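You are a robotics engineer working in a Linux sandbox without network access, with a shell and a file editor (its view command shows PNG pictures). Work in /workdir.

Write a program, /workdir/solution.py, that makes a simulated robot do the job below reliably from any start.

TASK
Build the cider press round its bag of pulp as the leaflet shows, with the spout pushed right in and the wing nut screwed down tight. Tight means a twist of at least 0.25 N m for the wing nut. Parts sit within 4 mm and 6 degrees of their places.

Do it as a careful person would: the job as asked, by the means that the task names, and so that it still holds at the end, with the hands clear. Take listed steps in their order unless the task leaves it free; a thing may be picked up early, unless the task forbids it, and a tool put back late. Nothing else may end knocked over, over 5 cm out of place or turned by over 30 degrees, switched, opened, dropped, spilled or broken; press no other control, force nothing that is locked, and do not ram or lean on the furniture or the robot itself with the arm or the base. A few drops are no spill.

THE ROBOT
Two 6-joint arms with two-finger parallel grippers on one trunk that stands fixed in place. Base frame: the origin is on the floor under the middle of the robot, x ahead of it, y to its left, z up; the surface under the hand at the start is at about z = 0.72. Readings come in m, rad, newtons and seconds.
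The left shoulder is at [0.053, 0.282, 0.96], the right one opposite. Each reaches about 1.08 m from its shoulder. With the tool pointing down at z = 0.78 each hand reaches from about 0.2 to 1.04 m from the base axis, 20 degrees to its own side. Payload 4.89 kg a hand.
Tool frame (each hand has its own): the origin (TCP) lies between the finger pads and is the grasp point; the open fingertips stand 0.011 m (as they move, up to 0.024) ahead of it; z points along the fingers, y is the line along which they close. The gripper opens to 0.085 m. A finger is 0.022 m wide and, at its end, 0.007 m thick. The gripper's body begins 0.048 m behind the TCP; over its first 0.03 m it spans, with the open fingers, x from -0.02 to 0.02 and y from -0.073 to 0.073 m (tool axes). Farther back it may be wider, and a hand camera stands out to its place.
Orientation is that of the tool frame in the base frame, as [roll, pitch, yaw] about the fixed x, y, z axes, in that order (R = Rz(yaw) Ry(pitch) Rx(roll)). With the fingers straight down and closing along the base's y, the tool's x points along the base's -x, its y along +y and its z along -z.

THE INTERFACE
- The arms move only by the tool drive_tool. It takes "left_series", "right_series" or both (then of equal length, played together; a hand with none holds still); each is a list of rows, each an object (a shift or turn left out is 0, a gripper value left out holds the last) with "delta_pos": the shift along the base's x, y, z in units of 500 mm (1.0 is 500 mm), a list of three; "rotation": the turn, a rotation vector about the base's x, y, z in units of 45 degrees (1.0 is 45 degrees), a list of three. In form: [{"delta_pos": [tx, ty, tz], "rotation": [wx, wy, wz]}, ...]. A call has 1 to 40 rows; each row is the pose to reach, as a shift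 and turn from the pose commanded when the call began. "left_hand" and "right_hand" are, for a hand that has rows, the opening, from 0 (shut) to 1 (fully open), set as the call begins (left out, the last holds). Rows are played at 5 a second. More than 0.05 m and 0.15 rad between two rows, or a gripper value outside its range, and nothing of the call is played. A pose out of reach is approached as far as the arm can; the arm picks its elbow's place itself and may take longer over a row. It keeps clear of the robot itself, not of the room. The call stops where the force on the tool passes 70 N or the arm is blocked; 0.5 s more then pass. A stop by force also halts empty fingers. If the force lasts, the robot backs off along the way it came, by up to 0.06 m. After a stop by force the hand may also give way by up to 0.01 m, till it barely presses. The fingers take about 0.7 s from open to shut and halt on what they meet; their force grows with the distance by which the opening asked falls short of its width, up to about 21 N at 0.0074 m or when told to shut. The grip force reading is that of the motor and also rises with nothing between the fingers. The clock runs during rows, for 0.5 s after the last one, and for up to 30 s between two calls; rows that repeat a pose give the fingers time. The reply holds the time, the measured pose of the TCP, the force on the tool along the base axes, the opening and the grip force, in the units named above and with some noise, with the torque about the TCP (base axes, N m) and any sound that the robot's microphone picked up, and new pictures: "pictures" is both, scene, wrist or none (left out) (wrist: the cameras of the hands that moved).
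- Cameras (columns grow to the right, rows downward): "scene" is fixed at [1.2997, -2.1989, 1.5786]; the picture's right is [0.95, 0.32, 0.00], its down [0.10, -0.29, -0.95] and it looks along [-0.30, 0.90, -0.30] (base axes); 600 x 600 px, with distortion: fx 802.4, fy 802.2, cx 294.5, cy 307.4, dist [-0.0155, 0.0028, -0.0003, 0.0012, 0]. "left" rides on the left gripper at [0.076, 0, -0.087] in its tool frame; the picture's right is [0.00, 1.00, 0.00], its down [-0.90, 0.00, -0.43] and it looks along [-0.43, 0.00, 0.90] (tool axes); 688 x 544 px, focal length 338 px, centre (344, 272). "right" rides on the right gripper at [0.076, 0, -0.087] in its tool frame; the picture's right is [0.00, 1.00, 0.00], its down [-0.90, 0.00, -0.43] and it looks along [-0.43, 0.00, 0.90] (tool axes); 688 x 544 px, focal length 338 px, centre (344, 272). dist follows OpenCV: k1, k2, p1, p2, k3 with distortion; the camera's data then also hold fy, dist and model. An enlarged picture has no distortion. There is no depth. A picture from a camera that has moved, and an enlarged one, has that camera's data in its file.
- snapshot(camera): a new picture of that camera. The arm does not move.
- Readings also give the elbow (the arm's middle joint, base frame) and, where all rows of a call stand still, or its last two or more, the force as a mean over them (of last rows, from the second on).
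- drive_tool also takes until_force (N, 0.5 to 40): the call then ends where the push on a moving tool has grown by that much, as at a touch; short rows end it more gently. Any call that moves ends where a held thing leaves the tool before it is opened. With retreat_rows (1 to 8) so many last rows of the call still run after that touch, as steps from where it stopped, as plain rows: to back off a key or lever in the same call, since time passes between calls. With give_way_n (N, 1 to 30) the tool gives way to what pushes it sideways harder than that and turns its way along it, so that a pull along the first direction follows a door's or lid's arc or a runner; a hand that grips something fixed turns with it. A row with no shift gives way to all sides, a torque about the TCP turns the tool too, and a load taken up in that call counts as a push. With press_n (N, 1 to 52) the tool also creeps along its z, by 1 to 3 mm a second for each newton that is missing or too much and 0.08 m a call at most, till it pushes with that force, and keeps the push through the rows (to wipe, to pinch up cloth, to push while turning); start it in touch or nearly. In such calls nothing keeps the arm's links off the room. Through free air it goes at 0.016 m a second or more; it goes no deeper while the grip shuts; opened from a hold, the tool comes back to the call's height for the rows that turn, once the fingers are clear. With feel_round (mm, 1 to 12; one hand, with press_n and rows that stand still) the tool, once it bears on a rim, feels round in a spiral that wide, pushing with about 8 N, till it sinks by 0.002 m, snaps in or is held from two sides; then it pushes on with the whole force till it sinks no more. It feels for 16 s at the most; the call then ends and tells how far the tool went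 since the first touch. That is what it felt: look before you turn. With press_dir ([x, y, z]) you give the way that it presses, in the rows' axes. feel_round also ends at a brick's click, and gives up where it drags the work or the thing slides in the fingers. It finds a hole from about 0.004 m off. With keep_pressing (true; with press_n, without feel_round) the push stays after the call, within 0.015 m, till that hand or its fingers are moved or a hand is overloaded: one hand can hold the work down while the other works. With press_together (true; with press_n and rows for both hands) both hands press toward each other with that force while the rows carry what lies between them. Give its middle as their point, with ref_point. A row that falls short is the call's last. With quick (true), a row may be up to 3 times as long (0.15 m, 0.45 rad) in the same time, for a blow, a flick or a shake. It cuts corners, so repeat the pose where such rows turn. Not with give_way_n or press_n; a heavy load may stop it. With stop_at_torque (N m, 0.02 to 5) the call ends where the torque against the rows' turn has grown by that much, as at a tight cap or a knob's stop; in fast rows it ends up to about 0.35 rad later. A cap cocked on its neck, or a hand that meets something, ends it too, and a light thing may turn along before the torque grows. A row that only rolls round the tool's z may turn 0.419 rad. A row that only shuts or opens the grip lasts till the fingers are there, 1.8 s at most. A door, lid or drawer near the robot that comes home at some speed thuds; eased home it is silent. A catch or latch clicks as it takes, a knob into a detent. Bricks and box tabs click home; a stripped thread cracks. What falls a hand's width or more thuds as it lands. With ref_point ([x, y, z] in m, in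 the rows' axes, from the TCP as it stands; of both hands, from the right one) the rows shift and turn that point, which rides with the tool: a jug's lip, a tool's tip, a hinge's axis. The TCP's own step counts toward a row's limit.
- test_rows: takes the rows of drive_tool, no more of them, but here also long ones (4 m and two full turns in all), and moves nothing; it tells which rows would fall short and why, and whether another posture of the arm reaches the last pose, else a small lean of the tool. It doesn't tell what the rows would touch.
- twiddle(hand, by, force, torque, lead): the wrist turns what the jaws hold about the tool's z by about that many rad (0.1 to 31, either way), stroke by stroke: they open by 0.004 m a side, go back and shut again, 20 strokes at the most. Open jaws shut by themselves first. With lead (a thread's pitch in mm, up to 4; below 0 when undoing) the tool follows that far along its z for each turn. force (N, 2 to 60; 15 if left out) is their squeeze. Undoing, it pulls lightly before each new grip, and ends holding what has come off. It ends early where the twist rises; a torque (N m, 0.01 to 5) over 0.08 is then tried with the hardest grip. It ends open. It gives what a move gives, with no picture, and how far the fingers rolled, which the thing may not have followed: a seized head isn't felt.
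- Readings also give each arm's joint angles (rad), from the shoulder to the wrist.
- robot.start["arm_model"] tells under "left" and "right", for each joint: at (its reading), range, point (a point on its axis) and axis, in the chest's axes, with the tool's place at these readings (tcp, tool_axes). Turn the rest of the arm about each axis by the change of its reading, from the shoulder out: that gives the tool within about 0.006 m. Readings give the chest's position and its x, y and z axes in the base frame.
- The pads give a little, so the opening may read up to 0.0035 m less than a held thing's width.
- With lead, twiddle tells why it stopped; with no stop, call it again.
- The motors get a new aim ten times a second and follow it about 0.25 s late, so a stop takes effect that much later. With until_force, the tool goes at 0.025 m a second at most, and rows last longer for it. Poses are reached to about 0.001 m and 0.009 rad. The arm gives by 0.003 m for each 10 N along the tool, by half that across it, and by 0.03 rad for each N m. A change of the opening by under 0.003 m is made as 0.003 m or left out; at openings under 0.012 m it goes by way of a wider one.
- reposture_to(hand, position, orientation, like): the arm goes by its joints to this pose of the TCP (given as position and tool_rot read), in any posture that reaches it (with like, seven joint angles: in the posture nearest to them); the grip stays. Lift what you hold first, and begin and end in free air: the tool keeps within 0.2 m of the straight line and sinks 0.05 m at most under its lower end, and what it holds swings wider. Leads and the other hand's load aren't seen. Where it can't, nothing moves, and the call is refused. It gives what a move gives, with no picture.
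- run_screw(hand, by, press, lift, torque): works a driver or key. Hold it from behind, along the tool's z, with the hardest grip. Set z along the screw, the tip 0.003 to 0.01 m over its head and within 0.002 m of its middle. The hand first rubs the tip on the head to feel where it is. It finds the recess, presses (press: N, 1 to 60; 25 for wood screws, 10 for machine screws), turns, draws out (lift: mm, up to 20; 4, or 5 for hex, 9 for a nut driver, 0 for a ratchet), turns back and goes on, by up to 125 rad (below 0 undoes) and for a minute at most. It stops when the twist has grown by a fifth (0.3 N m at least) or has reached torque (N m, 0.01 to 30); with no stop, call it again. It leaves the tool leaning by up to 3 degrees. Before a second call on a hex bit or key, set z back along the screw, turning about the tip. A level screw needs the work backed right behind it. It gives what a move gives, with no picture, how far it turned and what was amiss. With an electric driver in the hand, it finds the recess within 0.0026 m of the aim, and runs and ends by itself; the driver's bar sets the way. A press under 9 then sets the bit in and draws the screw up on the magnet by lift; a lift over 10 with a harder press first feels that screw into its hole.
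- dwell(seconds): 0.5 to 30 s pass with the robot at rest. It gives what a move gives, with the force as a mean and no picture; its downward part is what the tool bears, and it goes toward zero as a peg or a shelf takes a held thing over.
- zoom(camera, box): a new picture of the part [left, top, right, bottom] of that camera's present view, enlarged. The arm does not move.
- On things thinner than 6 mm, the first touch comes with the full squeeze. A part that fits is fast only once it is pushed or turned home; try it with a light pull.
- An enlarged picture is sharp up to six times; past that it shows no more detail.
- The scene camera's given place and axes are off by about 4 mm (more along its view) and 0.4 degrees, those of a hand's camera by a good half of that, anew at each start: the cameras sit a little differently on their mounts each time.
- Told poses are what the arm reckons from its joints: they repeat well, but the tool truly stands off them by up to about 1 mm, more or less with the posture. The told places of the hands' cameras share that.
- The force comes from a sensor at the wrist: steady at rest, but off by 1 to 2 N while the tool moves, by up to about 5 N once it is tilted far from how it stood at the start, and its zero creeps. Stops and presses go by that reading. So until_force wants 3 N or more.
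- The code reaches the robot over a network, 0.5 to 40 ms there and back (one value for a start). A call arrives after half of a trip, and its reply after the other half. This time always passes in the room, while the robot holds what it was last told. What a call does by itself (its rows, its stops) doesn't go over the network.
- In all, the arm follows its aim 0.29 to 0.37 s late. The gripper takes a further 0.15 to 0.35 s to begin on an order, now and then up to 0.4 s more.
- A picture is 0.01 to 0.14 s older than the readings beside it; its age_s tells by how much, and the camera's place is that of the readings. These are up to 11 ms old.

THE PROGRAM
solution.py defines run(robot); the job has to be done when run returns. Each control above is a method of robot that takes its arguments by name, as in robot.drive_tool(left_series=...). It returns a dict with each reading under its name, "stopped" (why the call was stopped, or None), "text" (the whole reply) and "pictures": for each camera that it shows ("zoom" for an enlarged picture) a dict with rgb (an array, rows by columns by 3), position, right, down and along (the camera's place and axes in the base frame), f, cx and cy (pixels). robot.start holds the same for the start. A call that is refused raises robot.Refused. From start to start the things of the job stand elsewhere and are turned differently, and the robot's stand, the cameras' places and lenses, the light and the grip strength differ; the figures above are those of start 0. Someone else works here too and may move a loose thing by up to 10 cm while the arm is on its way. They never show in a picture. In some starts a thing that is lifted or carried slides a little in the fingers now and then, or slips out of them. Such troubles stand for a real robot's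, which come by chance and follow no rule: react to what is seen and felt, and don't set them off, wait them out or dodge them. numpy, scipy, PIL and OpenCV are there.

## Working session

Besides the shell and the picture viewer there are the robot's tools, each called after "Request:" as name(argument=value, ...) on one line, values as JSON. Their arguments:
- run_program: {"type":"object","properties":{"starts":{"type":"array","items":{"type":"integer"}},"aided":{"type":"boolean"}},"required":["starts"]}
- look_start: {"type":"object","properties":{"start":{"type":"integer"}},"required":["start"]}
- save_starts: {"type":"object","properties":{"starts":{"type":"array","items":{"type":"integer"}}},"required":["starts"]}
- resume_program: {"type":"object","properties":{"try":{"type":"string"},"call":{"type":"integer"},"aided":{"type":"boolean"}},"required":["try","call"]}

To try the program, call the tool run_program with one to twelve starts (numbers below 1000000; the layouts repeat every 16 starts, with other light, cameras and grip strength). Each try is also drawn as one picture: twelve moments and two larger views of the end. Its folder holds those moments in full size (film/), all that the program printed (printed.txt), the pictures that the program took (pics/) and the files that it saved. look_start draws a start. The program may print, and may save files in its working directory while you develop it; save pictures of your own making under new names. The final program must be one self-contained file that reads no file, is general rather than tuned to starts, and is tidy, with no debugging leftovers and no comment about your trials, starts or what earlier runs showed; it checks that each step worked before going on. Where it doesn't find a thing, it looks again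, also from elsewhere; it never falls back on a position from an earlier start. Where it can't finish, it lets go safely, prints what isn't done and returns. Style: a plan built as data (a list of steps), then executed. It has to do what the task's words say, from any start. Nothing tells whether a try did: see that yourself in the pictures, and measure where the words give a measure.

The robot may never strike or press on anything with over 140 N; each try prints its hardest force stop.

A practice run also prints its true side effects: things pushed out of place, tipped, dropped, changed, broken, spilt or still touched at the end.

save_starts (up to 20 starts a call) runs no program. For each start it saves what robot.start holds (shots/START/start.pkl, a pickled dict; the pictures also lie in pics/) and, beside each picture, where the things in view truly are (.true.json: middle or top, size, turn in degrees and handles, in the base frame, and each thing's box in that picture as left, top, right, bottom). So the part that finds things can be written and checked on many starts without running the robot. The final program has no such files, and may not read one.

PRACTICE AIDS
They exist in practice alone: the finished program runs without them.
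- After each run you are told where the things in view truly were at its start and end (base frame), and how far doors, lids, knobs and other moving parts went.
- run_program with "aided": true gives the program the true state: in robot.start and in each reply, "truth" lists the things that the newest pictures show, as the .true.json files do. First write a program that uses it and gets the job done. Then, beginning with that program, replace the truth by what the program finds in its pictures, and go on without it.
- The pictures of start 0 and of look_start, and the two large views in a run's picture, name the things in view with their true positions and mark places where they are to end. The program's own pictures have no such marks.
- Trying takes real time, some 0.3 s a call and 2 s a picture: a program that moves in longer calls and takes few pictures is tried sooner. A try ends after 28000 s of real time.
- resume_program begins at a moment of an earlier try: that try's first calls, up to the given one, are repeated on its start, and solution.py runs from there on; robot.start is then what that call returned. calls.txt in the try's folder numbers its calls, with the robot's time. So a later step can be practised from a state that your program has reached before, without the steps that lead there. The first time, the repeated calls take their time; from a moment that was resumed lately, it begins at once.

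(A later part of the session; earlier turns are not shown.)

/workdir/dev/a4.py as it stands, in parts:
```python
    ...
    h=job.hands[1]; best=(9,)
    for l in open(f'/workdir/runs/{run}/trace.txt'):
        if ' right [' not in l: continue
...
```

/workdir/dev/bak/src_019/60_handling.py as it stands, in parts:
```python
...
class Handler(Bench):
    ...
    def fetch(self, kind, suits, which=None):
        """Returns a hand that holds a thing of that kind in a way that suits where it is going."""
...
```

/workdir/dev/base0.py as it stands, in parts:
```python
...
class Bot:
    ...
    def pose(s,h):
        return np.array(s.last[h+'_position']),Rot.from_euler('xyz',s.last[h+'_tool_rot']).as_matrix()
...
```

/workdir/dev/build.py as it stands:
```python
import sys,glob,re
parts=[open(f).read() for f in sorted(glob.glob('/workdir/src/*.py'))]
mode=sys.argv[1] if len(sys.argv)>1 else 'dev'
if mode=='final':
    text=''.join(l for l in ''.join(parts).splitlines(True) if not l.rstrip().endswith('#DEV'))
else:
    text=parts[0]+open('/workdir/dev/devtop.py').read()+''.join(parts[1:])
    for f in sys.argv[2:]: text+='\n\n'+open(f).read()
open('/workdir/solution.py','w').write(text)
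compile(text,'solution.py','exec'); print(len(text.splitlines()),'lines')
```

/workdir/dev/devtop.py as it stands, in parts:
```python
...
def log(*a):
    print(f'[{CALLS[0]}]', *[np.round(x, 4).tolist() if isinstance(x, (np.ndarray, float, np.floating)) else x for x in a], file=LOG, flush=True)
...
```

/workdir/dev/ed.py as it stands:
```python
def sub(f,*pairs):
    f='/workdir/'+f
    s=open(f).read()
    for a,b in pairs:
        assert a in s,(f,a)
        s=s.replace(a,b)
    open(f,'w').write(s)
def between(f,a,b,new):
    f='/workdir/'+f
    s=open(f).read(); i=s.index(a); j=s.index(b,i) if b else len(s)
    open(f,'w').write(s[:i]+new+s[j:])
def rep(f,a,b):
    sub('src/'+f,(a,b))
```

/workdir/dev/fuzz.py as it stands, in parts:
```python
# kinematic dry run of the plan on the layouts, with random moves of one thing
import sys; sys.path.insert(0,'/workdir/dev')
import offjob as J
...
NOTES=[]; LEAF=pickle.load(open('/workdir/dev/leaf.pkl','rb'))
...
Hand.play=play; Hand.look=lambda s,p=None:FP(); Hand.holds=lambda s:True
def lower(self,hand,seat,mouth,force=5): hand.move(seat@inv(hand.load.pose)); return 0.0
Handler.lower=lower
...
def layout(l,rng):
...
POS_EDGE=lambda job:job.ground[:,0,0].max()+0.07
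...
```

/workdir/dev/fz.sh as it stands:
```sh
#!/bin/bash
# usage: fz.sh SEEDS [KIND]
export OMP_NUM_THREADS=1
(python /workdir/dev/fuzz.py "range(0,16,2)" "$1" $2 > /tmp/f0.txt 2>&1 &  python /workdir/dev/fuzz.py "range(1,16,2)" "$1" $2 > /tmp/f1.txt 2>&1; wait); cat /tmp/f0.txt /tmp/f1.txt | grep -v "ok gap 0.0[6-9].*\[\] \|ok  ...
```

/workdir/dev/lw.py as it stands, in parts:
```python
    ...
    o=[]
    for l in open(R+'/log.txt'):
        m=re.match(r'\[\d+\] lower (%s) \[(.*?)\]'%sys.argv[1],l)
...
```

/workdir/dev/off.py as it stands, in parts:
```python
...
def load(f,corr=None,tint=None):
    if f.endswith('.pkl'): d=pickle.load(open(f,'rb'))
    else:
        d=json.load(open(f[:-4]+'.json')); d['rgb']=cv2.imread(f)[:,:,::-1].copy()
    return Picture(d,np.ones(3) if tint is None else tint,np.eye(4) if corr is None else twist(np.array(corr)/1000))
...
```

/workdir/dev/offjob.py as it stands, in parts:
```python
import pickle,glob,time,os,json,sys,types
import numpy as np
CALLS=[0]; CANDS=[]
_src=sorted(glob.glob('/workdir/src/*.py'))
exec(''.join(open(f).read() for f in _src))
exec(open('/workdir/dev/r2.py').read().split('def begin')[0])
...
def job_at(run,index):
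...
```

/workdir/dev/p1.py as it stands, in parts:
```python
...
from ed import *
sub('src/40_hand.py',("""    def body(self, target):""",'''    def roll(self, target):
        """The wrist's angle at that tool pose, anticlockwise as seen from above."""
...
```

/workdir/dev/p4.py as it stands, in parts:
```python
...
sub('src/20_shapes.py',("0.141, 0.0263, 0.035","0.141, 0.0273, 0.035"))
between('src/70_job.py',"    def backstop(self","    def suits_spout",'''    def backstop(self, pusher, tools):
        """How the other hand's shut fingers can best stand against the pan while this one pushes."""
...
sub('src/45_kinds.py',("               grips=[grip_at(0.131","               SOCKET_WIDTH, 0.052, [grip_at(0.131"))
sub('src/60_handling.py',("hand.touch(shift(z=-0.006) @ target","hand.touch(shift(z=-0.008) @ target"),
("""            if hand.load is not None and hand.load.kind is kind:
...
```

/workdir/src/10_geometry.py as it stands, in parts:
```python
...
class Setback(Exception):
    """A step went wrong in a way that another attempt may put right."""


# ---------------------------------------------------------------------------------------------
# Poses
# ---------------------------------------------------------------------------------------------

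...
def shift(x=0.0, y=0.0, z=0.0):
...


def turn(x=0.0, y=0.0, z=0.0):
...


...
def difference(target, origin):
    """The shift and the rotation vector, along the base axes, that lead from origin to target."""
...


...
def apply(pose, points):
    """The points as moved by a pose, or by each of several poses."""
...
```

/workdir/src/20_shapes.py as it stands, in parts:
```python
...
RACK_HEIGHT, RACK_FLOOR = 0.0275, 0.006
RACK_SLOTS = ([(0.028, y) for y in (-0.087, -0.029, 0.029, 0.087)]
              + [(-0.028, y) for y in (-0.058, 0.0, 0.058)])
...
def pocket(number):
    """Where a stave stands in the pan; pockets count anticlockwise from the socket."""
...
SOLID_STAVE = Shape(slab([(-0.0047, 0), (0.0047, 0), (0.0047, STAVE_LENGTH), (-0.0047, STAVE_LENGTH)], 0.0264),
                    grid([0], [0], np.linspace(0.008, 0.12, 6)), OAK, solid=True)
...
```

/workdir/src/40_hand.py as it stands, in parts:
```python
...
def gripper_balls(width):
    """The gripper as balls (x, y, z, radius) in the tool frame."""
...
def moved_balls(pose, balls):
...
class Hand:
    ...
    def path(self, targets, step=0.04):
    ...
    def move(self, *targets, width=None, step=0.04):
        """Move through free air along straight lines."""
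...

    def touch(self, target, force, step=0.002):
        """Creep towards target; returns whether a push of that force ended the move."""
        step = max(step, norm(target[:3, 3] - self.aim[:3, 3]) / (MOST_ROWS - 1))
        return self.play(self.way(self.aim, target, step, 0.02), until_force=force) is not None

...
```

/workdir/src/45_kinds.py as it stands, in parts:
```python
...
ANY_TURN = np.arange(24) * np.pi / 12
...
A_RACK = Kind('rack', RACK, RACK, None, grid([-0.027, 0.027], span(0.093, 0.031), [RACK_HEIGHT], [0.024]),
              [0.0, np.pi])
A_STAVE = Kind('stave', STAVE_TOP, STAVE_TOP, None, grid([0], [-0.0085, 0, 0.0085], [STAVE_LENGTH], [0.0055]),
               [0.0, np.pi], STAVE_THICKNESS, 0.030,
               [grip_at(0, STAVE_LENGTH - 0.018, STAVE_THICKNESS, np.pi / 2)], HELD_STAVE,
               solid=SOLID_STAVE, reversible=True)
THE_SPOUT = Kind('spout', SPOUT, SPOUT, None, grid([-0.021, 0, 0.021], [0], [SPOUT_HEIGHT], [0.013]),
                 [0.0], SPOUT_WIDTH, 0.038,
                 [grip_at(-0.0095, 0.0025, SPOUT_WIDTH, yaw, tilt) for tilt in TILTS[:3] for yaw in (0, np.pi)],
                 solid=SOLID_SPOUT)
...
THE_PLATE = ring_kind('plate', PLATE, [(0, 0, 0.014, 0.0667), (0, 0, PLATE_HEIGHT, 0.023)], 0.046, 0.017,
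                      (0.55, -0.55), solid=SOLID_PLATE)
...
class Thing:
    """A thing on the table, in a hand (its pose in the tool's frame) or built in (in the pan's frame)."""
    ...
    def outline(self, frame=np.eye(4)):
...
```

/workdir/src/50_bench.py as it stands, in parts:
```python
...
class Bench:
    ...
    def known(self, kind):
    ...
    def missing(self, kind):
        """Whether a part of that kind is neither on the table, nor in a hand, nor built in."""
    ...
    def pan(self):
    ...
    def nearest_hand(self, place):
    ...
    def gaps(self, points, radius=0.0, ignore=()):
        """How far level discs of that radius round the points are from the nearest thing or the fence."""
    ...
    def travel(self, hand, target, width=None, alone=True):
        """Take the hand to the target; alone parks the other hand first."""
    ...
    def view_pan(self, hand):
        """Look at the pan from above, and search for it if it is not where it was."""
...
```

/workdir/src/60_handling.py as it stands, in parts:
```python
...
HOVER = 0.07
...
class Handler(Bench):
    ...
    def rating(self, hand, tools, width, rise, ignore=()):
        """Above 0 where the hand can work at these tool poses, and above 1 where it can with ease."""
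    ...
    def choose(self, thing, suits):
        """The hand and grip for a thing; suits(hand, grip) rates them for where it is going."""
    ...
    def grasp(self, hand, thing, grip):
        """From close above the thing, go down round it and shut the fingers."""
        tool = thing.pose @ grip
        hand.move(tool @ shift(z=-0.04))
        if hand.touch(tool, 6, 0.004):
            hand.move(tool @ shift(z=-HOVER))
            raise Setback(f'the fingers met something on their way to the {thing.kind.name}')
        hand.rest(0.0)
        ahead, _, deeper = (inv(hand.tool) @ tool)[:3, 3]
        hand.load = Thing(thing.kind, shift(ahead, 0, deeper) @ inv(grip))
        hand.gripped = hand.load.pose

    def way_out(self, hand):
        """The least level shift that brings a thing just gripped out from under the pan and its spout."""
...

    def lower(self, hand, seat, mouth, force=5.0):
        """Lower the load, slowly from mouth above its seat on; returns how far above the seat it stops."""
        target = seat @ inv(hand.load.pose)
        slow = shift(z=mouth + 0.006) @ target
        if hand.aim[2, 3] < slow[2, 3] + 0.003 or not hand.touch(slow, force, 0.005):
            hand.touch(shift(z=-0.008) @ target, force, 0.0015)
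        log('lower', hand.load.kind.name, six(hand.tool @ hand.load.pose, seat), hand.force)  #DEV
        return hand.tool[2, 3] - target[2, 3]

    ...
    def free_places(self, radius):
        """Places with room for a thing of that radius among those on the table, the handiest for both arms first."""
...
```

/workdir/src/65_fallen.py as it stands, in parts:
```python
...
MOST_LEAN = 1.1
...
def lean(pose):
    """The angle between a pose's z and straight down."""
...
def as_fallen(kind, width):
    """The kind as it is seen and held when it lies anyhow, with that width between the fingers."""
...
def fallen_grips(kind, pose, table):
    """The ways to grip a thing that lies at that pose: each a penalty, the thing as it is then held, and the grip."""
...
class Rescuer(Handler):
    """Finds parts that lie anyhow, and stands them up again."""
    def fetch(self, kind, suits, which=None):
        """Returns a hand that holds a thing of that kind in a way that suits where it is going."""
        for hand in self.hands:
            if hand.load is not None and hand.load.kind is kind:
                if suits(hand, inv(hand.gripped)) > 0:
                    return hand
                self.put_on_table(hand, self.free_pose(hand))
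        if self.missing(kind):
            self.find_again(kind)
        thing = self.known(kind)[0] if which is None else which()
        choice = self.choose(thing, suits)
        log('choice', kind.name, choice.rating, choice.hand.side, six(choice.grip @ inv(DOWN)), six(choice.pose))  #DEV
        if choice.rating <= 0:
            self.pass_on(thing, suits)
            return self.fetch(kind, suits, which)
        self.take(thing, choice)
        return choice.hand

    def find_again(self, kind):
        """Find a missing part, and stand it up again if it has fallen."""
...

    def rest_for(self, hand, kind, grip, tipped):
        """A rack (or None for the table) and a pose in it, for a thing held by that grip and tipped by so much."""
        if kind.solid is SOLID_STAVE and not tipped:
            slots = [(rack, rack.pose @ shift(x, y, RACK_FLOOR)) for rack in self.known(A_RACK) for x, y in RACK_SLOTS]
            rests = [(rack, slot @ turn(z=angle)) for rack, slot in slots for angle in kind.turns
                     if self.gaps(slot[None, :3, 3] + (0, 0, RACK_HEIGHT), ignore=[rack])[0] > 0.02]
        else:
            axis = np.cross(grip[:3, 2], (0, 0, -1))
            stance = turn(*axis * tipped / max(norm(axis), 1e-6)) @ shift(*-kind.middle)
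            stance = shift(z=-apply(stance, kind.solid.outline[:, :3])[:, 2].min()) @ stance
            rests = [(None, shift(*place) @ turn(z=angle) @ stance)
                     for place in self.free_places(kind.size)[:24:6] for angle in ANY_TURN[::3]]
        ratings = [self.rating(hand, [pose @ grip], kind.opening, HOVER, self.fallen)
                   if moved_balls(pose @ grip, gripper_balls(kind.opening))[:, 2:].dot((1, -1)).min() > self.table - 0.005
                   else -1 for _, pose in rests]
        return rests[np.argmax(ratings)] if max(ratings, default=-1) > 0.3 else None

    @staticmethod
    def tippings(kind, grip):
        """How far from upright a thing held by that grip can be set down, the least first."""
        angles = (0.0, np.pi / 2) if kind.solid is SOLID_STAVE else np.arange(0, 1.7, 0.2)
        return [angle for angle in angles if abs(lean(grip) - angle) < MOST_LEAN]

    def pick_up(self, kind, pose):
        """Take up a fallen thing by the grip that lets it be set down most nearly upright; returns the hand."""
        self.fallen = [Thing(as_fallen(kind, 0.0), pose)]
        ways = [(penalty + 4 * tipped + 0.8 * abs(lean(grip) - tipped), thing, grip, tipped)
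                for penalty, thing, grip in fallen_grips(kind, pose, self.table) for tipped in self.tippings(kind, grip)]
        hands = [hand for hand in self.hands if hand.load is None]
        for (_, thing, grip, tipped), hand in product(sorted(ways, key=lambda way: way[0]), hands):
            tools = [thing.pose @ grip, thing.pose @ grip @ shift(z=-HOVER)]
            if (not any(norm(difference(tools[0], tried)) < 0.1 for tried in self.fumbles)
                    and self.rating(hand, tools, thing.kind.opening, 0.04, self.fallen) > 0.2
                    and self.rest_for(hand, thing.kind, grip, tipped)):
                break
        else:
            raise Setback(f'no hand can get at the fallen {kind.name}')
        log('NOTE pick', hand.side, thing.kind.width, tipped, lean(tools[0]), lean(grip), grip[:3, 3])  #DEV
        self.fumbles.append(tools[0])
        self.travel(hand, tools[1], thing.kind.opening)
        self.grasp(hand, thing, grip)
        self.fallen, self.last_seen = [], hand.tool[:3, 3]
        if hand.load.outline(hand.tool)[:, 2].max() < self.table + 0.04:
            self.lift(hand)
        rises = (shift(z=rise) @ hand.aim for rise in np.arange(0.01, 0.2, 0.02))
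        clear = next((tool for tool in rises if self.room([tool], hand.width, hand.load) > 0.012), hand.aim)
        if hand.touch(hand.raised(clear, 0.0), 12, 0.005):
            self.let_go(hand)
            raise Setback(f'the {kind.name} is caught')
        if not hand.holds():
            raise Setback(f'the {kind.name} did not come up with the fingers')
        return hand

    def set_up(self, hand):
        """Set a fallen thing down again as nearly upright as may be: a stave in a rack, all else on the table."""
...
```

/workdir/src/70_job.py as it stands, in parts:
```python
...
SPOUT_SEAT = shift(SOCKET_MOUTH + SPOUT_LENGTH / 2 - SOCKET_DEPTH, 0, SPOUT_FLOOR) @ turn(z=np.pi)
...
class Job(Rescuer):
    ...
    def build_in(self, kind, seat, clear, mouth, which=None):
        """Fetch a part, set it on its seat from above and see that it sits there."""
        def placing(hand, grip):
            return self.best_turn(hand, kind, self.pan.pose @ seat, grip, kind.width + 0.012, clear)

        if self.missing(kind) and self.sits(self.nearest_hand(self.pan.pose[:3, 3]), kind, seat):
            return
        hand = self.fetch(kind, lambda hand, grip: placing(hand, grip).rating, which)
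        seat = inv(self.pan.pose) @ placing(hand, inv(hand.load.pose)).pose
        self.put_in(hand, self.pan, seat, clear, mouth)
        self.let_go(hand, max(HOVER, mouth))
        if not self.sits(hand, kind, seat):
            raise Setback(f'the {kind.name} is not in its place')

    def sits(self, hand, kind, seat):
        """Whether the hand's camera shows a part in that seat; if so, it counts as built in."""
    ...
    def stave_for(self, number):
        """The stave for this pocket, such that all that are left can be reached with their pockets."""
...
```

```bash
cd /workdir && cat > /tmp/e.py <<'E'
import sys; sys.path.insert(0,'/workdir/dev')
from ed import *
rep('40_hand.py','def touch(self, target, force, step=0.002):','def touch(self, target, force, step=0.002, **options):')
rep('40_hand.py','until_force=force) is not None','until_force=force, **options) is not None')
rep('60_handling.py','''    def lower(self, hand, seat, mouth, force=5.0):''','''    def lower(self, hand, seat, mouth):''')
rep('60_handling.py','''        if hand.aim[2, 3] < slow[2, 3] + 0.003 or not hand.touch(slow, force, 0.005):
            hand.touch(shift(z=-0.008) @ target, force, 0.0015)
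''','''        # The plate's long bore rubs on the spindle unless the hand gives way to it.
        guard = {'force': 9, 'give_way_n': 3} if hand.load.kind is THE_PLATE else {'force': 5}
        if hand.aim[2, 3] < slow[2, 3] + 0.003 or not hand.touch(slow, 5, 0.005):
            hand.touch(shift(z=-0.008) @ target, step=0.0015, **guard)
''')
rep('70_job.py','''            return
        hand = self.fetch(kind, lambda hand, grip: placing(hand, grip).rating, which)
''','''            return
        if kind is THE_PLATE and self.known(kind):    # Once it is held, it hides the pan from its hand's camera.
            self.view_pan(self.choose(self.known(kind)[0], suits).hand)
        hand = self.fetch(kind, suits, which)
''')
rep('70_job.py','''        if self.missing(kind) and self.sits(self.nearest_hand(self.pan.pose[:3, 3]), kind, seat):
''','''        def suits(hand, grip):
            return placing(hand, grip).rating

        if self.missing(kind) and self.sits(self.nearest_hand(self.pan.pose[:3, 3]), kind, seat):
''')
E
python /tmp/e.py; sed -i 's/def lower(self,hand,seat,mouth,force=5)/def lower(self,hand,seat,mouth)/' dev/fuzz.py; grep -n "self.lower(" src/*.py; bash dev/fz.sh "[0]"
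```

```text
src/60_handling.py:146:            if abs(self.lower(hand, place, mouth)) < play:
src/60_handling.py:181:        self.lower(hand, pose, 0.002)
2 0 None None ok gap 0.111 [['NOTE room', 1.0158884331802807, 'left', [0.0, 0.0, 0.0, 0.0, 0.0, 150.0]]] 19s
4 0 None None ok gap 0.076 [['brace', -0.2, 0.89]] 16s
5 0 None None ok gap 0.089 [['relay', 'spout']] 18s
7 0 None None ok gap 0.075 [['relay', 'spout']] 25s
15 0 None None ok gap 0.083 [['NOTE room', 0.9676958797651597, 'right', [0.0, 0.0, 0.0, 0.0, 0.0, -150.0]], ['relay', 'wing nut']] 16s
16
```

```bash
cd /workdir && cat > dev/fuzz2.py <<'E'
# kinematic dry run of the rescue of a lying part
import sys; sys.path.insert(0,'/workdir/dev')
from fuzz import *
def lying(job,rng,kind,how):
    src=job.known(kind)[rng.integers(len(job.known(kind)))]; job.things.remove(src)
    for _ in range(500):
        p=src.pose[:2,3]+rng.uniform(0,1)*(job.pan.pose[:2,3]-src.pose[:2,3])+rng.normal(size=2)*0.07
        R=turn(z=rng.uniform(0,6.28))@how@shift(*-kind.middle); pts=apply(R,kind.solid.outline[:,:3])
        pose=shift(*p,job.table-pts[:,2].min())@R; pts=apply(pose,kind.solid.outline[:,:3])
        if job.gaps(pts).min()>0.001 and p[0]<POS_EDGE(job) and p[0]>0.3: return pose,job.gaps(pts).min()
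HOW={'flat':turn(y=np.pi/2),'edge':turn(x=np.pi/2),'over':turn(x=np.pi),'side':turn(x=np.pi/2),'end':turn(y=np.pi/2)}
def dry2(l,seed,kind,how):
    rng=np.random.default_rng(seed*100+l); job=layout(l,rng); NOTES.clear(); t=time.time()
    if kind is not THE_SPOUT:
        job.things.remove(job.known(THE_SPOUT)[0]); job.built.append(Thing(THE_SPOUT,SPOUT_SEAT))
        for k in range(rng.integers(13) if kind is A_STAVE else 14):
            job.things.remove(job.stave_for(k)); job.built.append(Thing(A_STAVE,pocket(k)))
    pose,gap=lying(job,rng,kind,HOW[how]); res='ok'; rounds=0; p0=apply(pose,kind.middle)
    for h in job.hands: h.move(h.home)
    try:
        while rounds<3:
            rounds+=1; hand=job.pick_up(kind,pose); kept=[]
            lg=job.let_go; job.let_go=lambda h,*a:(kept.append(lg(h,*a)),kept[-1])[1]
            job.set_up(hand); del job.let_go
            pose=kept[0].pose
            if abs(pose[2,2])>0.99 and (kind.reversible or pose[2,2]>0): break
            if kind is not A_STAVE:
                if pose[2,2]>np.cos(0.7) : break
                rounds+=0; res='tipped %.2f'%np.arccos(pose[2,2]); break
    except Setback as e: res=f'FAIL {e}'
    print(l,seed,kind.name,how,p0[:2].round(2),'gap %.3f'%gap,res,'rounds',rounds,[[round(float(x),2) if not isinstance(x,str) else x for x in n[1:6]] for n in NOTES if n[0]=='NOTE pick'],[n for n in NOTES if n[0]=='UNREACH'],'%.0fs'%(time.time()-t),flush=True)
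if __name__=='__main__':
    for l in eval(sys.argv[1]):
        for seed in eval(sys.argv[2]): dry2(l,seed,eval(sys.argv[3]),sys.argv[4])
E
python dev/build.py dev dev/r2.py; (OMP_NUM_THREADS=1 nohup python dev/fuzz2.py "range(16)" "range(3)" A_STAVE flat > /tmp/g0.txt 2>&1 &) ; sleep 100; cut -c1-200 /tmp/g0.txt
```

```text
2174 lines
0 0 stave flat [ 0.64 -0.28] gap 0.014 FAIL no hand can get at the fallen stave rounds 2 [['right', 0.03, 1.57, 0.0, 1.57]] [] 1s
0 1 stave flat [ 0.61 -0.37] gap 0.003 ok rounds 1 [['left', 0.03, 0.0, 0.52, 1.05]] [] 1s
0 2 stave flat [ 0.65 -0.23] gap 0.020 ok rounds 1 [['right', 0.03, 0.0, 0.52, 1.05]] [] 1s
1 0 stave flat [ 0.37 -0.28] gap 0.029 FAIL no hand can get at the fallen stave rounds 2 [['left', 0.03, 1.57, 0.0, 1.57]] [] 1s
1 1 stave flat [ 0.44 -0.25] gap 0.016 ok rounds 1 [['left', 0.03, 0.0, 0.52, 1.05]] [] 1s
1 2 stave flat [0.34 0.09] gap 0.062 ok rounds 1 [['left', 0.03, 0.0, 0.52, 1.05]] [] 1s
2 0 stave flat [0.59 0.06] gap 0.008 FAIL no hand can get at the fallen stave rounds 2 [['left', 0.03, 1.57, 0.0, 1.57]] [] 1s
2 1 stave flat [ 0.54 -0.27] gap 0.016 ok rounds 1 [['right', 0.03, 0.0, 0.52, 1.05]] [] 1s
2 2 stave flat [0.4  0.08] gap 0.033 ok rounds 1 [['left', 0.03, 0.0, 0.79, 0.79]] [] 1s
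3 0 stave flat [ 0.36 -0.25] gap 0.040 FAIL no hand can get at the fallen stave rounds 2 [['left', 0.03, 1.57, 0.0, 1.57]] [] 1s
3 1 stave flat [0.39 0.05] gap 0.008 ok rounds 1 [['right', 0.03, 0.0, 0.52, 1.05]] [] 1s
3 2 stave flat [0.42 0.31] gap 0.034 ok rounds 1 [['right', 0.03, 0.0, 0.52, 1.05]] [] 1s
4 0 stave flat [0.32 0.13] gap 0.020 ok rounds 1 [['left', 0.03, 0.0, 0.52, 1.05]] [] 1s
4 1 stave flat [ 0.65 -0.34] gap 0.052 ok rounds 1 [['right', 0.03, 0.0, 0.52, 1.05]] [] 1s
4 2 stave flat [ 0.61 -0.48] gap 0.009 FAIL no hand can get at the fallen stave rounds 1 [] [] 0s
5 0 stave flat [ 0.44 -0.03] gap 0.011 ok rounds 1 [['left', 0.03, 0.0, 0.52, 1.05]] [] 1s
5 1 stave flat [0.62 0.05] gap 0.016 ok rounds 1 [['left', 0.03, 0.0, 0.52, 1.05]] [] 1s
5 2 stave flat [0.39 0.06] gap 0.020 FAIL no hand can get at the fallen stave rounds 2 [['left', 0.03, 1.57, 0.0, 1.57]] [] 1s
6 0 stave flat [0.4  0.01] gap 0.005 ok rounds 1 [['left', 0.03, 0.0, 0.52, 1.05]] [] 1s
6 1 stave flat [ 0.44 -0.39] gap 0.010 FAIL no hand can get at the fallen stave rounds 2 [['left', 0.03, 1.57, 0.26, 1.31]] [] 1s
6 2 stave flat [ 0.61 -0.57] gap 0.003 FAIL no hand can get at the fallen stave rounds 2 [['right', 0.03, 1.57, 0.0, 1.57]] [] 1s
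7 0 stave flat [ 0.53 -0.32] gap 0.017 ok rounds 1 [['right', 0.03, 0.0, 0.52, 1.05]] [] 1s
7 1 stave flat [ 0.43 -0.04] gap 0.016 ok rounds 1 [['right', 0.03, 0.0, 0.52, 1.05]] [] 0s
7 2 stave flat [ 0.41 -0.08] gap 0.029 FAIL no hand can get at the fallen stave rounds 2 [['left', 0.03, 1.57, 0.0, 1.57]] [] 1s
8 0 stave flat [ 0.35 -0.2 ] gap 0.018 ok rounds 1 [['left', 0.03, 0.0, 0.52, 1.05]] [] 4s
8 1 stave flat [0.57 0.01] gap 0.002 ok rounds 1 [['left', 0.03, 0.0, 0.52, 1.05]] [] 1s
8 2 stave flat [0.47 0.02] gap 0.004 ok rounds 1 [['right', 0.03, 0.0, 0.52, 1.05]] [] 1s
9 0 stave flat [ 0.63 -0.29] gap 0.020 FAIL no hand can get at the fallen stave rounds 2 [['left', 0.03, 1.57, 0.0, 1.57]] [] 1s
9 1 stave flat [0.66 0.09] gap 0.015 ok rounds 1 [['right', 0.03, 0.0, 0.52, 1.05]] [] 1s
9 2 stave flat [0.57 0.13] gap 0.010 FAIL no hand can get at the fallen stave rounds 2 [['left', 0.03, 1.57, 0.0, 1.57]] [] 1s
10 0 stave flat [0.53 0.12] gap 0.053 ok rounds 1 [['left', 0.03, 0.0, 0.79, 0.79]] [] 1s
10 1 stave flat [ 0.57 -0.52] gap 0.002 ok rounds 1 [['right', 0.03, 0.0, 0.52, 1.05]] [] 1s
10 2 stave flat [ 0.47 -0.4 ] gap 0.006 FAIL no hand can get at the fallen stave rounds 1 [] [] 0s
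11 0 stave flat [0.36 0.26] gap 0.076 FAIL no hand can get at the fallen stave rounds 2 [['right', 0.03, 1.57, 0.0, 1.57]] [] 1s
11 1 stave flat [0.4  0.28] gap 0.026 FAIL no hand can get at the fallen stave rounds 2 [['left', 0.03, 1.57, 0.0, 1.57]] [] 1s
11 2 stave flat [0.47 0.14] gap 0.011 FAIL no hand can get at the fallen stave rounds 1 [] [] 0s
12 0 stave flat [ 0.5  -0.25] gap 0.040 ok rounds 1 [['left', 0.03, 0.0, 0.52, 1.05]] [] 1s
12 1 stave flat [ 0.51 -0.29] gap 0.007 ok rounds 1 [['left', 0.03, 0.0, 0.52, 1.05]] [] 1s
12 2 stave flat [ 0.88 -0.15] gap 0.011 FAIL no hand can get at the fallen stave rounds 2 [['right', 0.03, 1.57, 0.0, 1.57]] [] 1s
13 0 stave flat [0.65 0.03] gap 0.016 ok rounds 1 [['left', 0.03, 0.0, 0.52, 1.05]] [] 1s
13 1 stave flat [0.68 0.09] gap 0.011 ok rounds 1 [['left', 0.03, 0.0, 0.52, 1.05]] [] 0s
13 2 stave flat [ 0.58 -0.34] gap 0.023 ok rounds 1 [['left', 0.03, 0.0, 0.52, 1.05]] [] 1s
14 0 stave flat [ 0.61 -0.29] gap 0.041 ok rounds 1 [['right', 0.03, 0.0, 0.79, 0.79]] [] 1s
14 1 stave flat [ 0.43 -0.26] gap 0.027 FAIL no hand can get at the fallen stave rounds 2 [['right', 0.03, 1.57, 0.0, 1.57]] [] 1s
14 2 stave flat [ 0.62 -0.35] gap 0.028 ok rounds 1 [['right', 0.03, 0.0, 0.52, 1.05]] [] 1s
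15 0 stave flat [ 0.79 -0.33] gap 0.008 ok rounds 1 [['right', 0.03, 0.0, 0.52, 1.05]] [] 1s
15 1 stave flat [ 0.82 -0.31] gap 0.027 ok rounds 1 [['right', 0.03, 0.0, 0.52, 1.05]] [] 1s
15 2 stave flat [ 0.55 -0.08] gap 0.012 FAIL no hand can get at the fallen stave rounds 2 [['left', 0.03, 1.57, 0.0, 1.57]] [] 1s
```

```bash
cd /workdir && cat > /tmp/d.py <<'E'
import sys; sys.path.insert(0,'/workdir/dev')
from fuzz2 import *
def pu(self,kind,pose):
    self.fallen=[Thing(as_fallen(kind,0.0),pose)]
    G=list(fallen_grips(kind,pose,self.table)); import collections; c=collections.Counter()
    for pen,th,g in G:
        for h in self.hands:
            tools=[th.pose@g,th.pose@g@shift(z=-HOVER)]
            a=self.rating(h,tools,th.kind.opening,0.04,self.fallen)>0.2
            b=0.0 in self.tippings(kind,g) and self.rest_for(h,th.kind,g,0.0) is not None
            c[(h.side[0],round(float(lean(g)),2),round(float(g[2,3]),3),bool(a),bool(b))]+=1
    print(len(self.known(A_STAVE)),[k for k in sorted(c) if k[1]<1.1])
    raise Setback('x')
Rescuer.pick_up=pu
for l,s in((0,0),(11,0),(3,0),(14,1)): dry2(l,s,A_STAVE,'flat')
E
python /tmp/d.py | cut -c1-900
```

```text
10 [('l', 0.52, 0.112, False, False), ('l', 0.52, 0.14, False, False), ('l', 0.79, 0.102, False, False), ('l', 0.79, 0.102, False, True), ('l', 0.79, 0.13, False, False), ('l', 0.79, 0.13, False, True), ('l', 1.05, 0.093, False, False), ('l', 1.05, 0.121, False, False), ('l', 1.05, 0.121, False, True), ('r', 0.52, 0.112, False, False), ('r', 0.52, 0.14, False, False), ('r', 0.79, 0.102, False, False), ('r', 0.79, 0.102, True, False), ('r', 0.79, 0.13, False, False), ('r', 0.79, 0.13, True, False), ('r', 1.05, 0.093, False, False), ('r', 1.05, 0.093, True, False), ('r', 1.05, 0.121, False, False), ('r', 1.05, 0.121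, True, False)]
0 0 stave flat [ 0.64 -0.28] gap 0.014 FAIL x rounds 1 [] [] 2s
7 [('l', 0.52, 0.112, False, True), ('l', 0.52, 0.14, False, True), ('l', 0.79, 0.102, False, False), ('l', 0.79, 0.102, False, True), ('l', 0.79, 0.13, False, True), ('l', 1.05, 0.093, False, False), ('l', 1.05, 0.093, False, True), ('l', 1.05, 0.093, True, False), ('l', 1.05, 0.121, False, False), ('l', 1.05, 0.121, False, True), ('r', 0.52, 0.112, False, True), ('r', 0.52, 0.14, False, True), ('r', 0.79, 0.102, False, True), ('r', 0.79, 0.13, False, True), ('r', 1.05, 0.093, False, False), ('r', 1.05, 0.093, False, True), ('r', 1.05, 0.121, False, False), ('r', 1.05, 0.121, False, True)]
11 0 stave flat [0.36 0.26] gap 0.076 FAIL x rounds 1 [] [] 3s
10 [('l', 0.52, 0.112, False, True), ('l', 0.52, 0.14, False, True), ('l', 0.79, 0.102, False, False), ('l', 0.79, 0.13, False, False), ('l', 1.05, 0.093, False, False), ('l', 1.05, 0.121, False, False), ('r', 0.52, 0.112, False, False), ('r', 0.52, 0.14, False, False), ('r', 0.79, 0.102, False, False), ('r', 0.79, 0.102, False, True), ('r', 0.79, 0.13, False, False), ('r', 0.79, 0.13, False, True), ('r', 1.05, 0.093, False, False), ('r', 1.05, 0.093, False, True), ('r', 1.05, 0.093, True, False), ('r', 1.05, 0.121, False, False), ('r', 1.05, 0.121, False, True)]
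3 0 stave flat [ 0.36 -0.25] gap 0.040 FAIL x rounds 1 [] [] 2s
12 [('l', 0.52, 0.112, False, False), ('l', 0.52, 0.14, False, False), ('l', 0.79, 0.102, False, False), ('l', 0.79, 0.13, False, False), ('l', 1.05, 0.093, False, False), ('l', 1.05, 0.121, False, False), ('r', 0.52, 0.112, False, False), ('r', 0.52, 0.14, False, False), ('r', 0.79, 0.102, False, False), ('r', 0.79, 0.13, False, False), ('r', 1.05, 0.093, False, False), ('r', 1.05, 0.121, False, False)]
14 1 stave flat [ 0.43 -0.26] gap 0.027 FAIL x rounds 1 [] [] 1s
```

```bash
cd /workdir && grep -H "SETBACK" runs/01[6-9]*/log.txt runs/022*/log.txt | grep -i "slip\|not in the fingers\|come up\|not where it had" | sed 's/runs\///; s/\/log.txt//' | cut -c1-110; grep -H "left the tool" runs/0*/trace.txt | sed 's/runs\///; s/\/trace.txt//' | sed 's/F \[.*stopped/stopped/' | cut -c1-230
```

```text
018_start3:[348] SETBACK the hoop slipped from the right hand
019_start20:[70] SETBACK the spout did not come up with the fingers
019_start22:[358] SETBACK the washer slipped from the right hand
019_start25:[343] SETBACK the block did not come up with the fingers
019_start26:[302] SETBACK the stave slipped from the right hand
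019_start27:[115] SETBACK the stave slipped from the right hand
019_start27:[369] SETBACK the hoop did not come up with the fingers
019_start27:[439] SETBACK the washer slipped from the left hand
019_start28:[193] SETBACK the stave slipped from the left hand
022_start31:[133] SETBACK the stave slipped from the right hand 
022_start31:[191] SETBACK the stave slipped from the right hand 
012_start0:[456] t 898.5 right [0.4718, -0.0795, 0.9849] [3.141, 0.0, -1.045] w 0.0 stopped in row 3 (right hand): the held thing left the tool; the commanded pose is now the measured one']
018_start3:[347] t 721.6 right [0.7837, -0.5216, 0.9393] [-3.138, -0.002, -1.278] w 0.0 stopped in row 5 (right hand): the held thing left the tool; the commanded pose is now the measured one []
019_start22:[357] t 772.2 right [0.3459, -0.27, 0.9054] [3.14, -0.495, -2.878] w 0.0079 stopped in row 4 (right hand): the held thing left the tool; the commanded pose is now the measured one []
019_start26:[301] t 660.6 right [0.5795, -0.3634, 0.8898] [-3.138, 0.003, -1.576] w 0.0 stopped in row 6 (right hand): the held thing left the tool; the commanded pose is now the measured one []
019_start27:[114] t 243.2 right [0.6048, -0.355, 0.8904] [-3.14, -0.007, 1.981] w 0.0 stopped in row 6 (right hand): the held thing left the tool; the commanded pose is now the measured one []
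019_start27:[438] t 954.0 left [0.7631, -0.0386, 0.775] [-3.136, -0.002, -3.114] w 0.0305 stopped in row 6 (left hand): the held thing left the tool; the commanded pose is now the measured one []
019_start28:[192] t 422.6 left [0.5934, -0.0022, 1.1351] [3.136, 0.002, -2.639] w 0.0 stopped in row 23 (left hand): the held thing left the tool; the commanded pose is now the measured one ['heard: thud']
022_start31:[132] t 292.3 right [0.5445, 0.1378, 0.8903] [3.135, -0.002, 1.644] w 0.0 stopped in row 6 (right hand): the held thing left the tool; the commanded pose is now the measured one []
022_start31:[190] t 412.8 right [0.5986, 0.1716, 0.8906] [3.135, 0.005, 1.651] w 0.0 stopped in row 6 (right hand): the held thing left the tool; the commanded pose is now the measured one []
```

```bash
cd /workdir && cat > /tmp/e.py <<'E'
import sys; sys.path.insert(0,'/workdir/dev')
from ed import *
between('src/65_fallen.py','    def rest_for(self','    @staticmethod\n    def tippings','''    def can_work_at(self, hand, tool, opening):
        """A rating of the hand's way to a fallen thing, along its fingers."""
        if (moved_balls(tool, gripper_balls(opening))[:, 2:] @ (1, -1)).min() < self.table - 0.005:
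            return -1
        return self.rating(hand, [tool, tool @ shift(z=-HOVER)], opening, HOVER, self.fallen)

    def slot_for(self, hand, kind, grip):
        """A rack and a pose in a free slot of it for a stave that is held by that grip, or None."""
        slots = [(rack, rack.pose @ shift(x, y, RACK_FLOOR)) for rack in self.known(A_RACK) for x, y in RACK_SLOTS]
        rests = [(rack, slot @ turn(z=angle)) for rack, slot in slots for angle in kind.turns
                 if self.gaps(slot[None, :3, 3] + (0, 0, RACK_HEIGHT), ignore=[rack, *self.fallen])[0] > 0.02]
        ratings = [self.rating(hand, [pose @ grip], kind.opening, HOVER, self.fallen) for _, pose in rests]
        return rests[np.argmax(ratings)] if max(ratings, default=-1) > 0.3 else None

    def rest_for(self, hand, kind, grip, tipped):
        """A rack (or None for the table) and a pose there, for a thing held by that grip and tipped by so much."""
        if kind.solid is SOLID_STAVE and not tipped:
            return self.slot_for(hand, kind, grip)
        axis = np.cross(grip[:3, 2], (0, 0, -1))
        stance = turn(*axis * tipped / max(norm(axis), 1e-6)) @ shift(*-kind.middle)
        stance = shift(z=-apply(stance, kind.solid.outline[:, :3])[:, 2].min()) @ stance
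        places = [shift(*place) @ turn(z=angle) for place in self.free_places(kind.size)[:60:6]
                  for angle in ANY_TURN[::3]]
        ratings = [self.can_work_at(hand, place @ stance @ grip, kind.opening) for place in places]
        places = [places[index] for index in np.argsort(ratings)[::-1] if ratings[index] > 0.3]
        if kind.solid is SOLID_STAVE:    # It is only laid down so that a hand can take it from there to a rack.
            takers = [(taker, thing.pose @ hold, thing.kind.opening)
                      for (_, thing, hold), taker in product(fallen_grips(A_STAVE, stance, 0.0), self.hands)
                      if lean(hold) < MOST_LEAN and self.slot_for(taker, thing.kind, hold)]
            places = (place for place in places
                      if any(self.can_work_at(taker, place @ tool, opening) > 0.7 for taker, tool, opening in takers))
        return next(((None, place @ stance) for place in places), None)

''')
between('src/65_fallen.py','''            tools = [thing.pose @ grip, thing''','''        self.grasp(hand, thing, grip)''','''            tool = thing.pose @ grip
            if (not any(norm(difference(tool, tried)) < 0.1 for tried in self.fumbles)
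                    and self.can_work_at(hand, tool, thing.kind.opening) > 0.2
                    and self.rest_for(hand, thing.kind, grip, tipped)):
                break
        else:
            raise OutOfReach(f'no hand can get at the fallen {kind.name}')
        log('NOTE pick', hand.side, thing.kind.width, tipped, lean(tool), lean(grip), grip[:3, 3])  #DEV
        self.fumbles.append(tool)
        self.travel(hand, tool @ shift(z=-HOVER), thing.kind.opening)
''')
rep('65_fallen.py','''        if self.missing(kind):
            self.find_again(kind)
        thing =''','''        if self.missing(kind):
            # A stave that is hemmed in can wait till the racks are emptier.
            with suppress(OutOfReach) if self.known(kind) else suppress():
                self.find_again(kind)
        thing =''')
rep('10_geometry.py','''that another attempt may put right."""
''','''that another attempt may put right."""


class OutOfReach(Setback):
    """A fallen part was found, but cannot be taken up as things stand."""
''')
E
python /tmp/e.py; export OMP_NUM_THREADS=1; (python dev/fuzz2.py "range(0,16,2)" "range(4)" A_STAVE flat > /tmp/g0.txt 2>&1 & python dev/fuzz2.py "range(1,16,2)" "range(4)" A_STAVE flat > /tmp/g1.txt 2>&1; wait); cat /tmp/g0.txt /tmp/g1.txt | grep -v "ok rounds 1" | cut -c1-200; cat /tmp/g0.txt /tmp/g1.txt | wc -l
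```

```text
0 0 stave flat [ 0.64 -0.28] gap 0.014 FAIL no hand can get at the fallen stave rounds 2 [['right', 0.03, 1.57, 0.0, 1.57]] [] 3s
2 0 stave flat [0.59 0.06] gap 0.008 FAIL no hand can get at the fallen stave rounds 2 [['left', 0.03, 1.57, 0.0, 1.57]] [] 3s
4 2 stave flat [ 0.61 -0.48] gap 0.009 FAIL no hand can get at the fallen stave rounds 1 [] [] 0s
6 1 stave flat [ 0.44 -0.39] gap 0.010 FAIL no hand can get at the fallen stave rounds 1 [] [] 24s
6 2 stave flat [ 0.61 -0.57] gap 0.003 FAIL no hand can get at the fallen stave rounds 2 [['right', 0.03, 1.57, 0.0, 1.57]] [] 7s
8 3 stave flat [ 0.37 -0.23] gap 0.003 FAIL no hand can get at the fallen stave rounds 2 [['left', 0.03, 1.57, 0.0, 1.57]] [] 9s
10 2 stave flat [ 0.47 -0.4 ] gap 0.006 FAIL no hand can get at the fallen stave rounds 1 [] [] 0s
12 2 stave flat [ 0.88 -0.15] gap 0.011 FAIL no hand can get at the fallen stave rounds 2 [['right', 0.03, 1.57, 0.0, 1.57]] [] 4s
12 3 stave flat [0.64 0.1 ] gap 0.012 FAIL no hand can get at the fallen stave rounds 2 [['left', 0.03, 1.57, 0.0, 1.57]] [] 5s
14 1 stave flat [ 0.43 -0.26] gap 0.027 FAIL no hand can get at the fallen stave rounds 1 [] [] 5s
1 0 stave flat [ 0.37 -0.28] gap 0.029 FAIL no hand can get at the fallen stave rounds 2 [['left', 0.03, 1.57, 0.0, 1.57]] [] 11s
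1 3 stave flat [ 0.6  -0.35] gap 0.013 FAIL no hand can get at the fallen stave rounds 2 [['right', 0.03, 1.57, 0.0, 1.57]] [] 3s
3 0 stave flat [ 0.36 -0.25] gap 0.040 FAIL no hand can get at the fallen stave rounds 2 [['left', 0.03, 1.57, 0.0, 1.57]] [] 4s
5 2 stave flat [0.39 0.06] gap 0.020 FAIL no hand can get at the fallen stave rounds 2 [['left', 0.03, 1.57, 0.0, 1.57]] [] 4s
7 2 stave flat [ 0.41 -0.08] gap 0.029 FAIL no hand can get at the fallen stave rounds 2 [['left', 0.03, 1.57, 0.0, 1.57]] [] 6s
7 3 stave flat [ 0.38 -0.17] gap 0.022 FAIL no hand can get at the fallen stave rounds 2 [['left', 0.03, 1.57, 0.0, 1.57]] [] 7s
9 0 stave flat [ 0.63 -0.29] gap 0.020 FAIL no hand can get at the fallen stave rounds 2 [['left', 0.03, 1.57, 0.0, 1.57]] [] 3s
9 2 stave flat [0.57 0.13] gap 0.010 FAIL no hand can get at the fallen stave rounds 2 [['left', 0.03, 1.57, 0.0, 1.57]] [] 6s
9 3 stave flat [ 0.44 -0.01] gap 0.022 FAIL no hand can get at the fallen stave rounds 2 [['left', 0.03, 1.57, 0.0, 1.57]] [] 3s
11 0 stave flat [0.36 0.26] gap 0.076 FAIL no hand can get at the fallen stave rounds 2 [['right', 0.03, 1.57, 0.0, 1.57]] [] 6s
11 1 stave flat [0.4  0.28] gap 0.026 FAIL no hand can get at the fallen stave rounds 1 [] [] 31s
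11 2 stave flat [0.47 0.14] gap 0.011 FAIL no hand can get at the fallen stave rounds 1 [] [] 0s
13 3 stave flat [ 0.72 -0.43] gap 0.009 FAIL no hand can get at the fallen stave rounds 2 [['right', 0.03, 1.57, 0.0, 1.57]] [] 5s
15 2 stave flat [ 0.55 -0.08] gap 0.012 FAIL no hand can get at the fallen stave rounds 1 [] [] 23s
64
```

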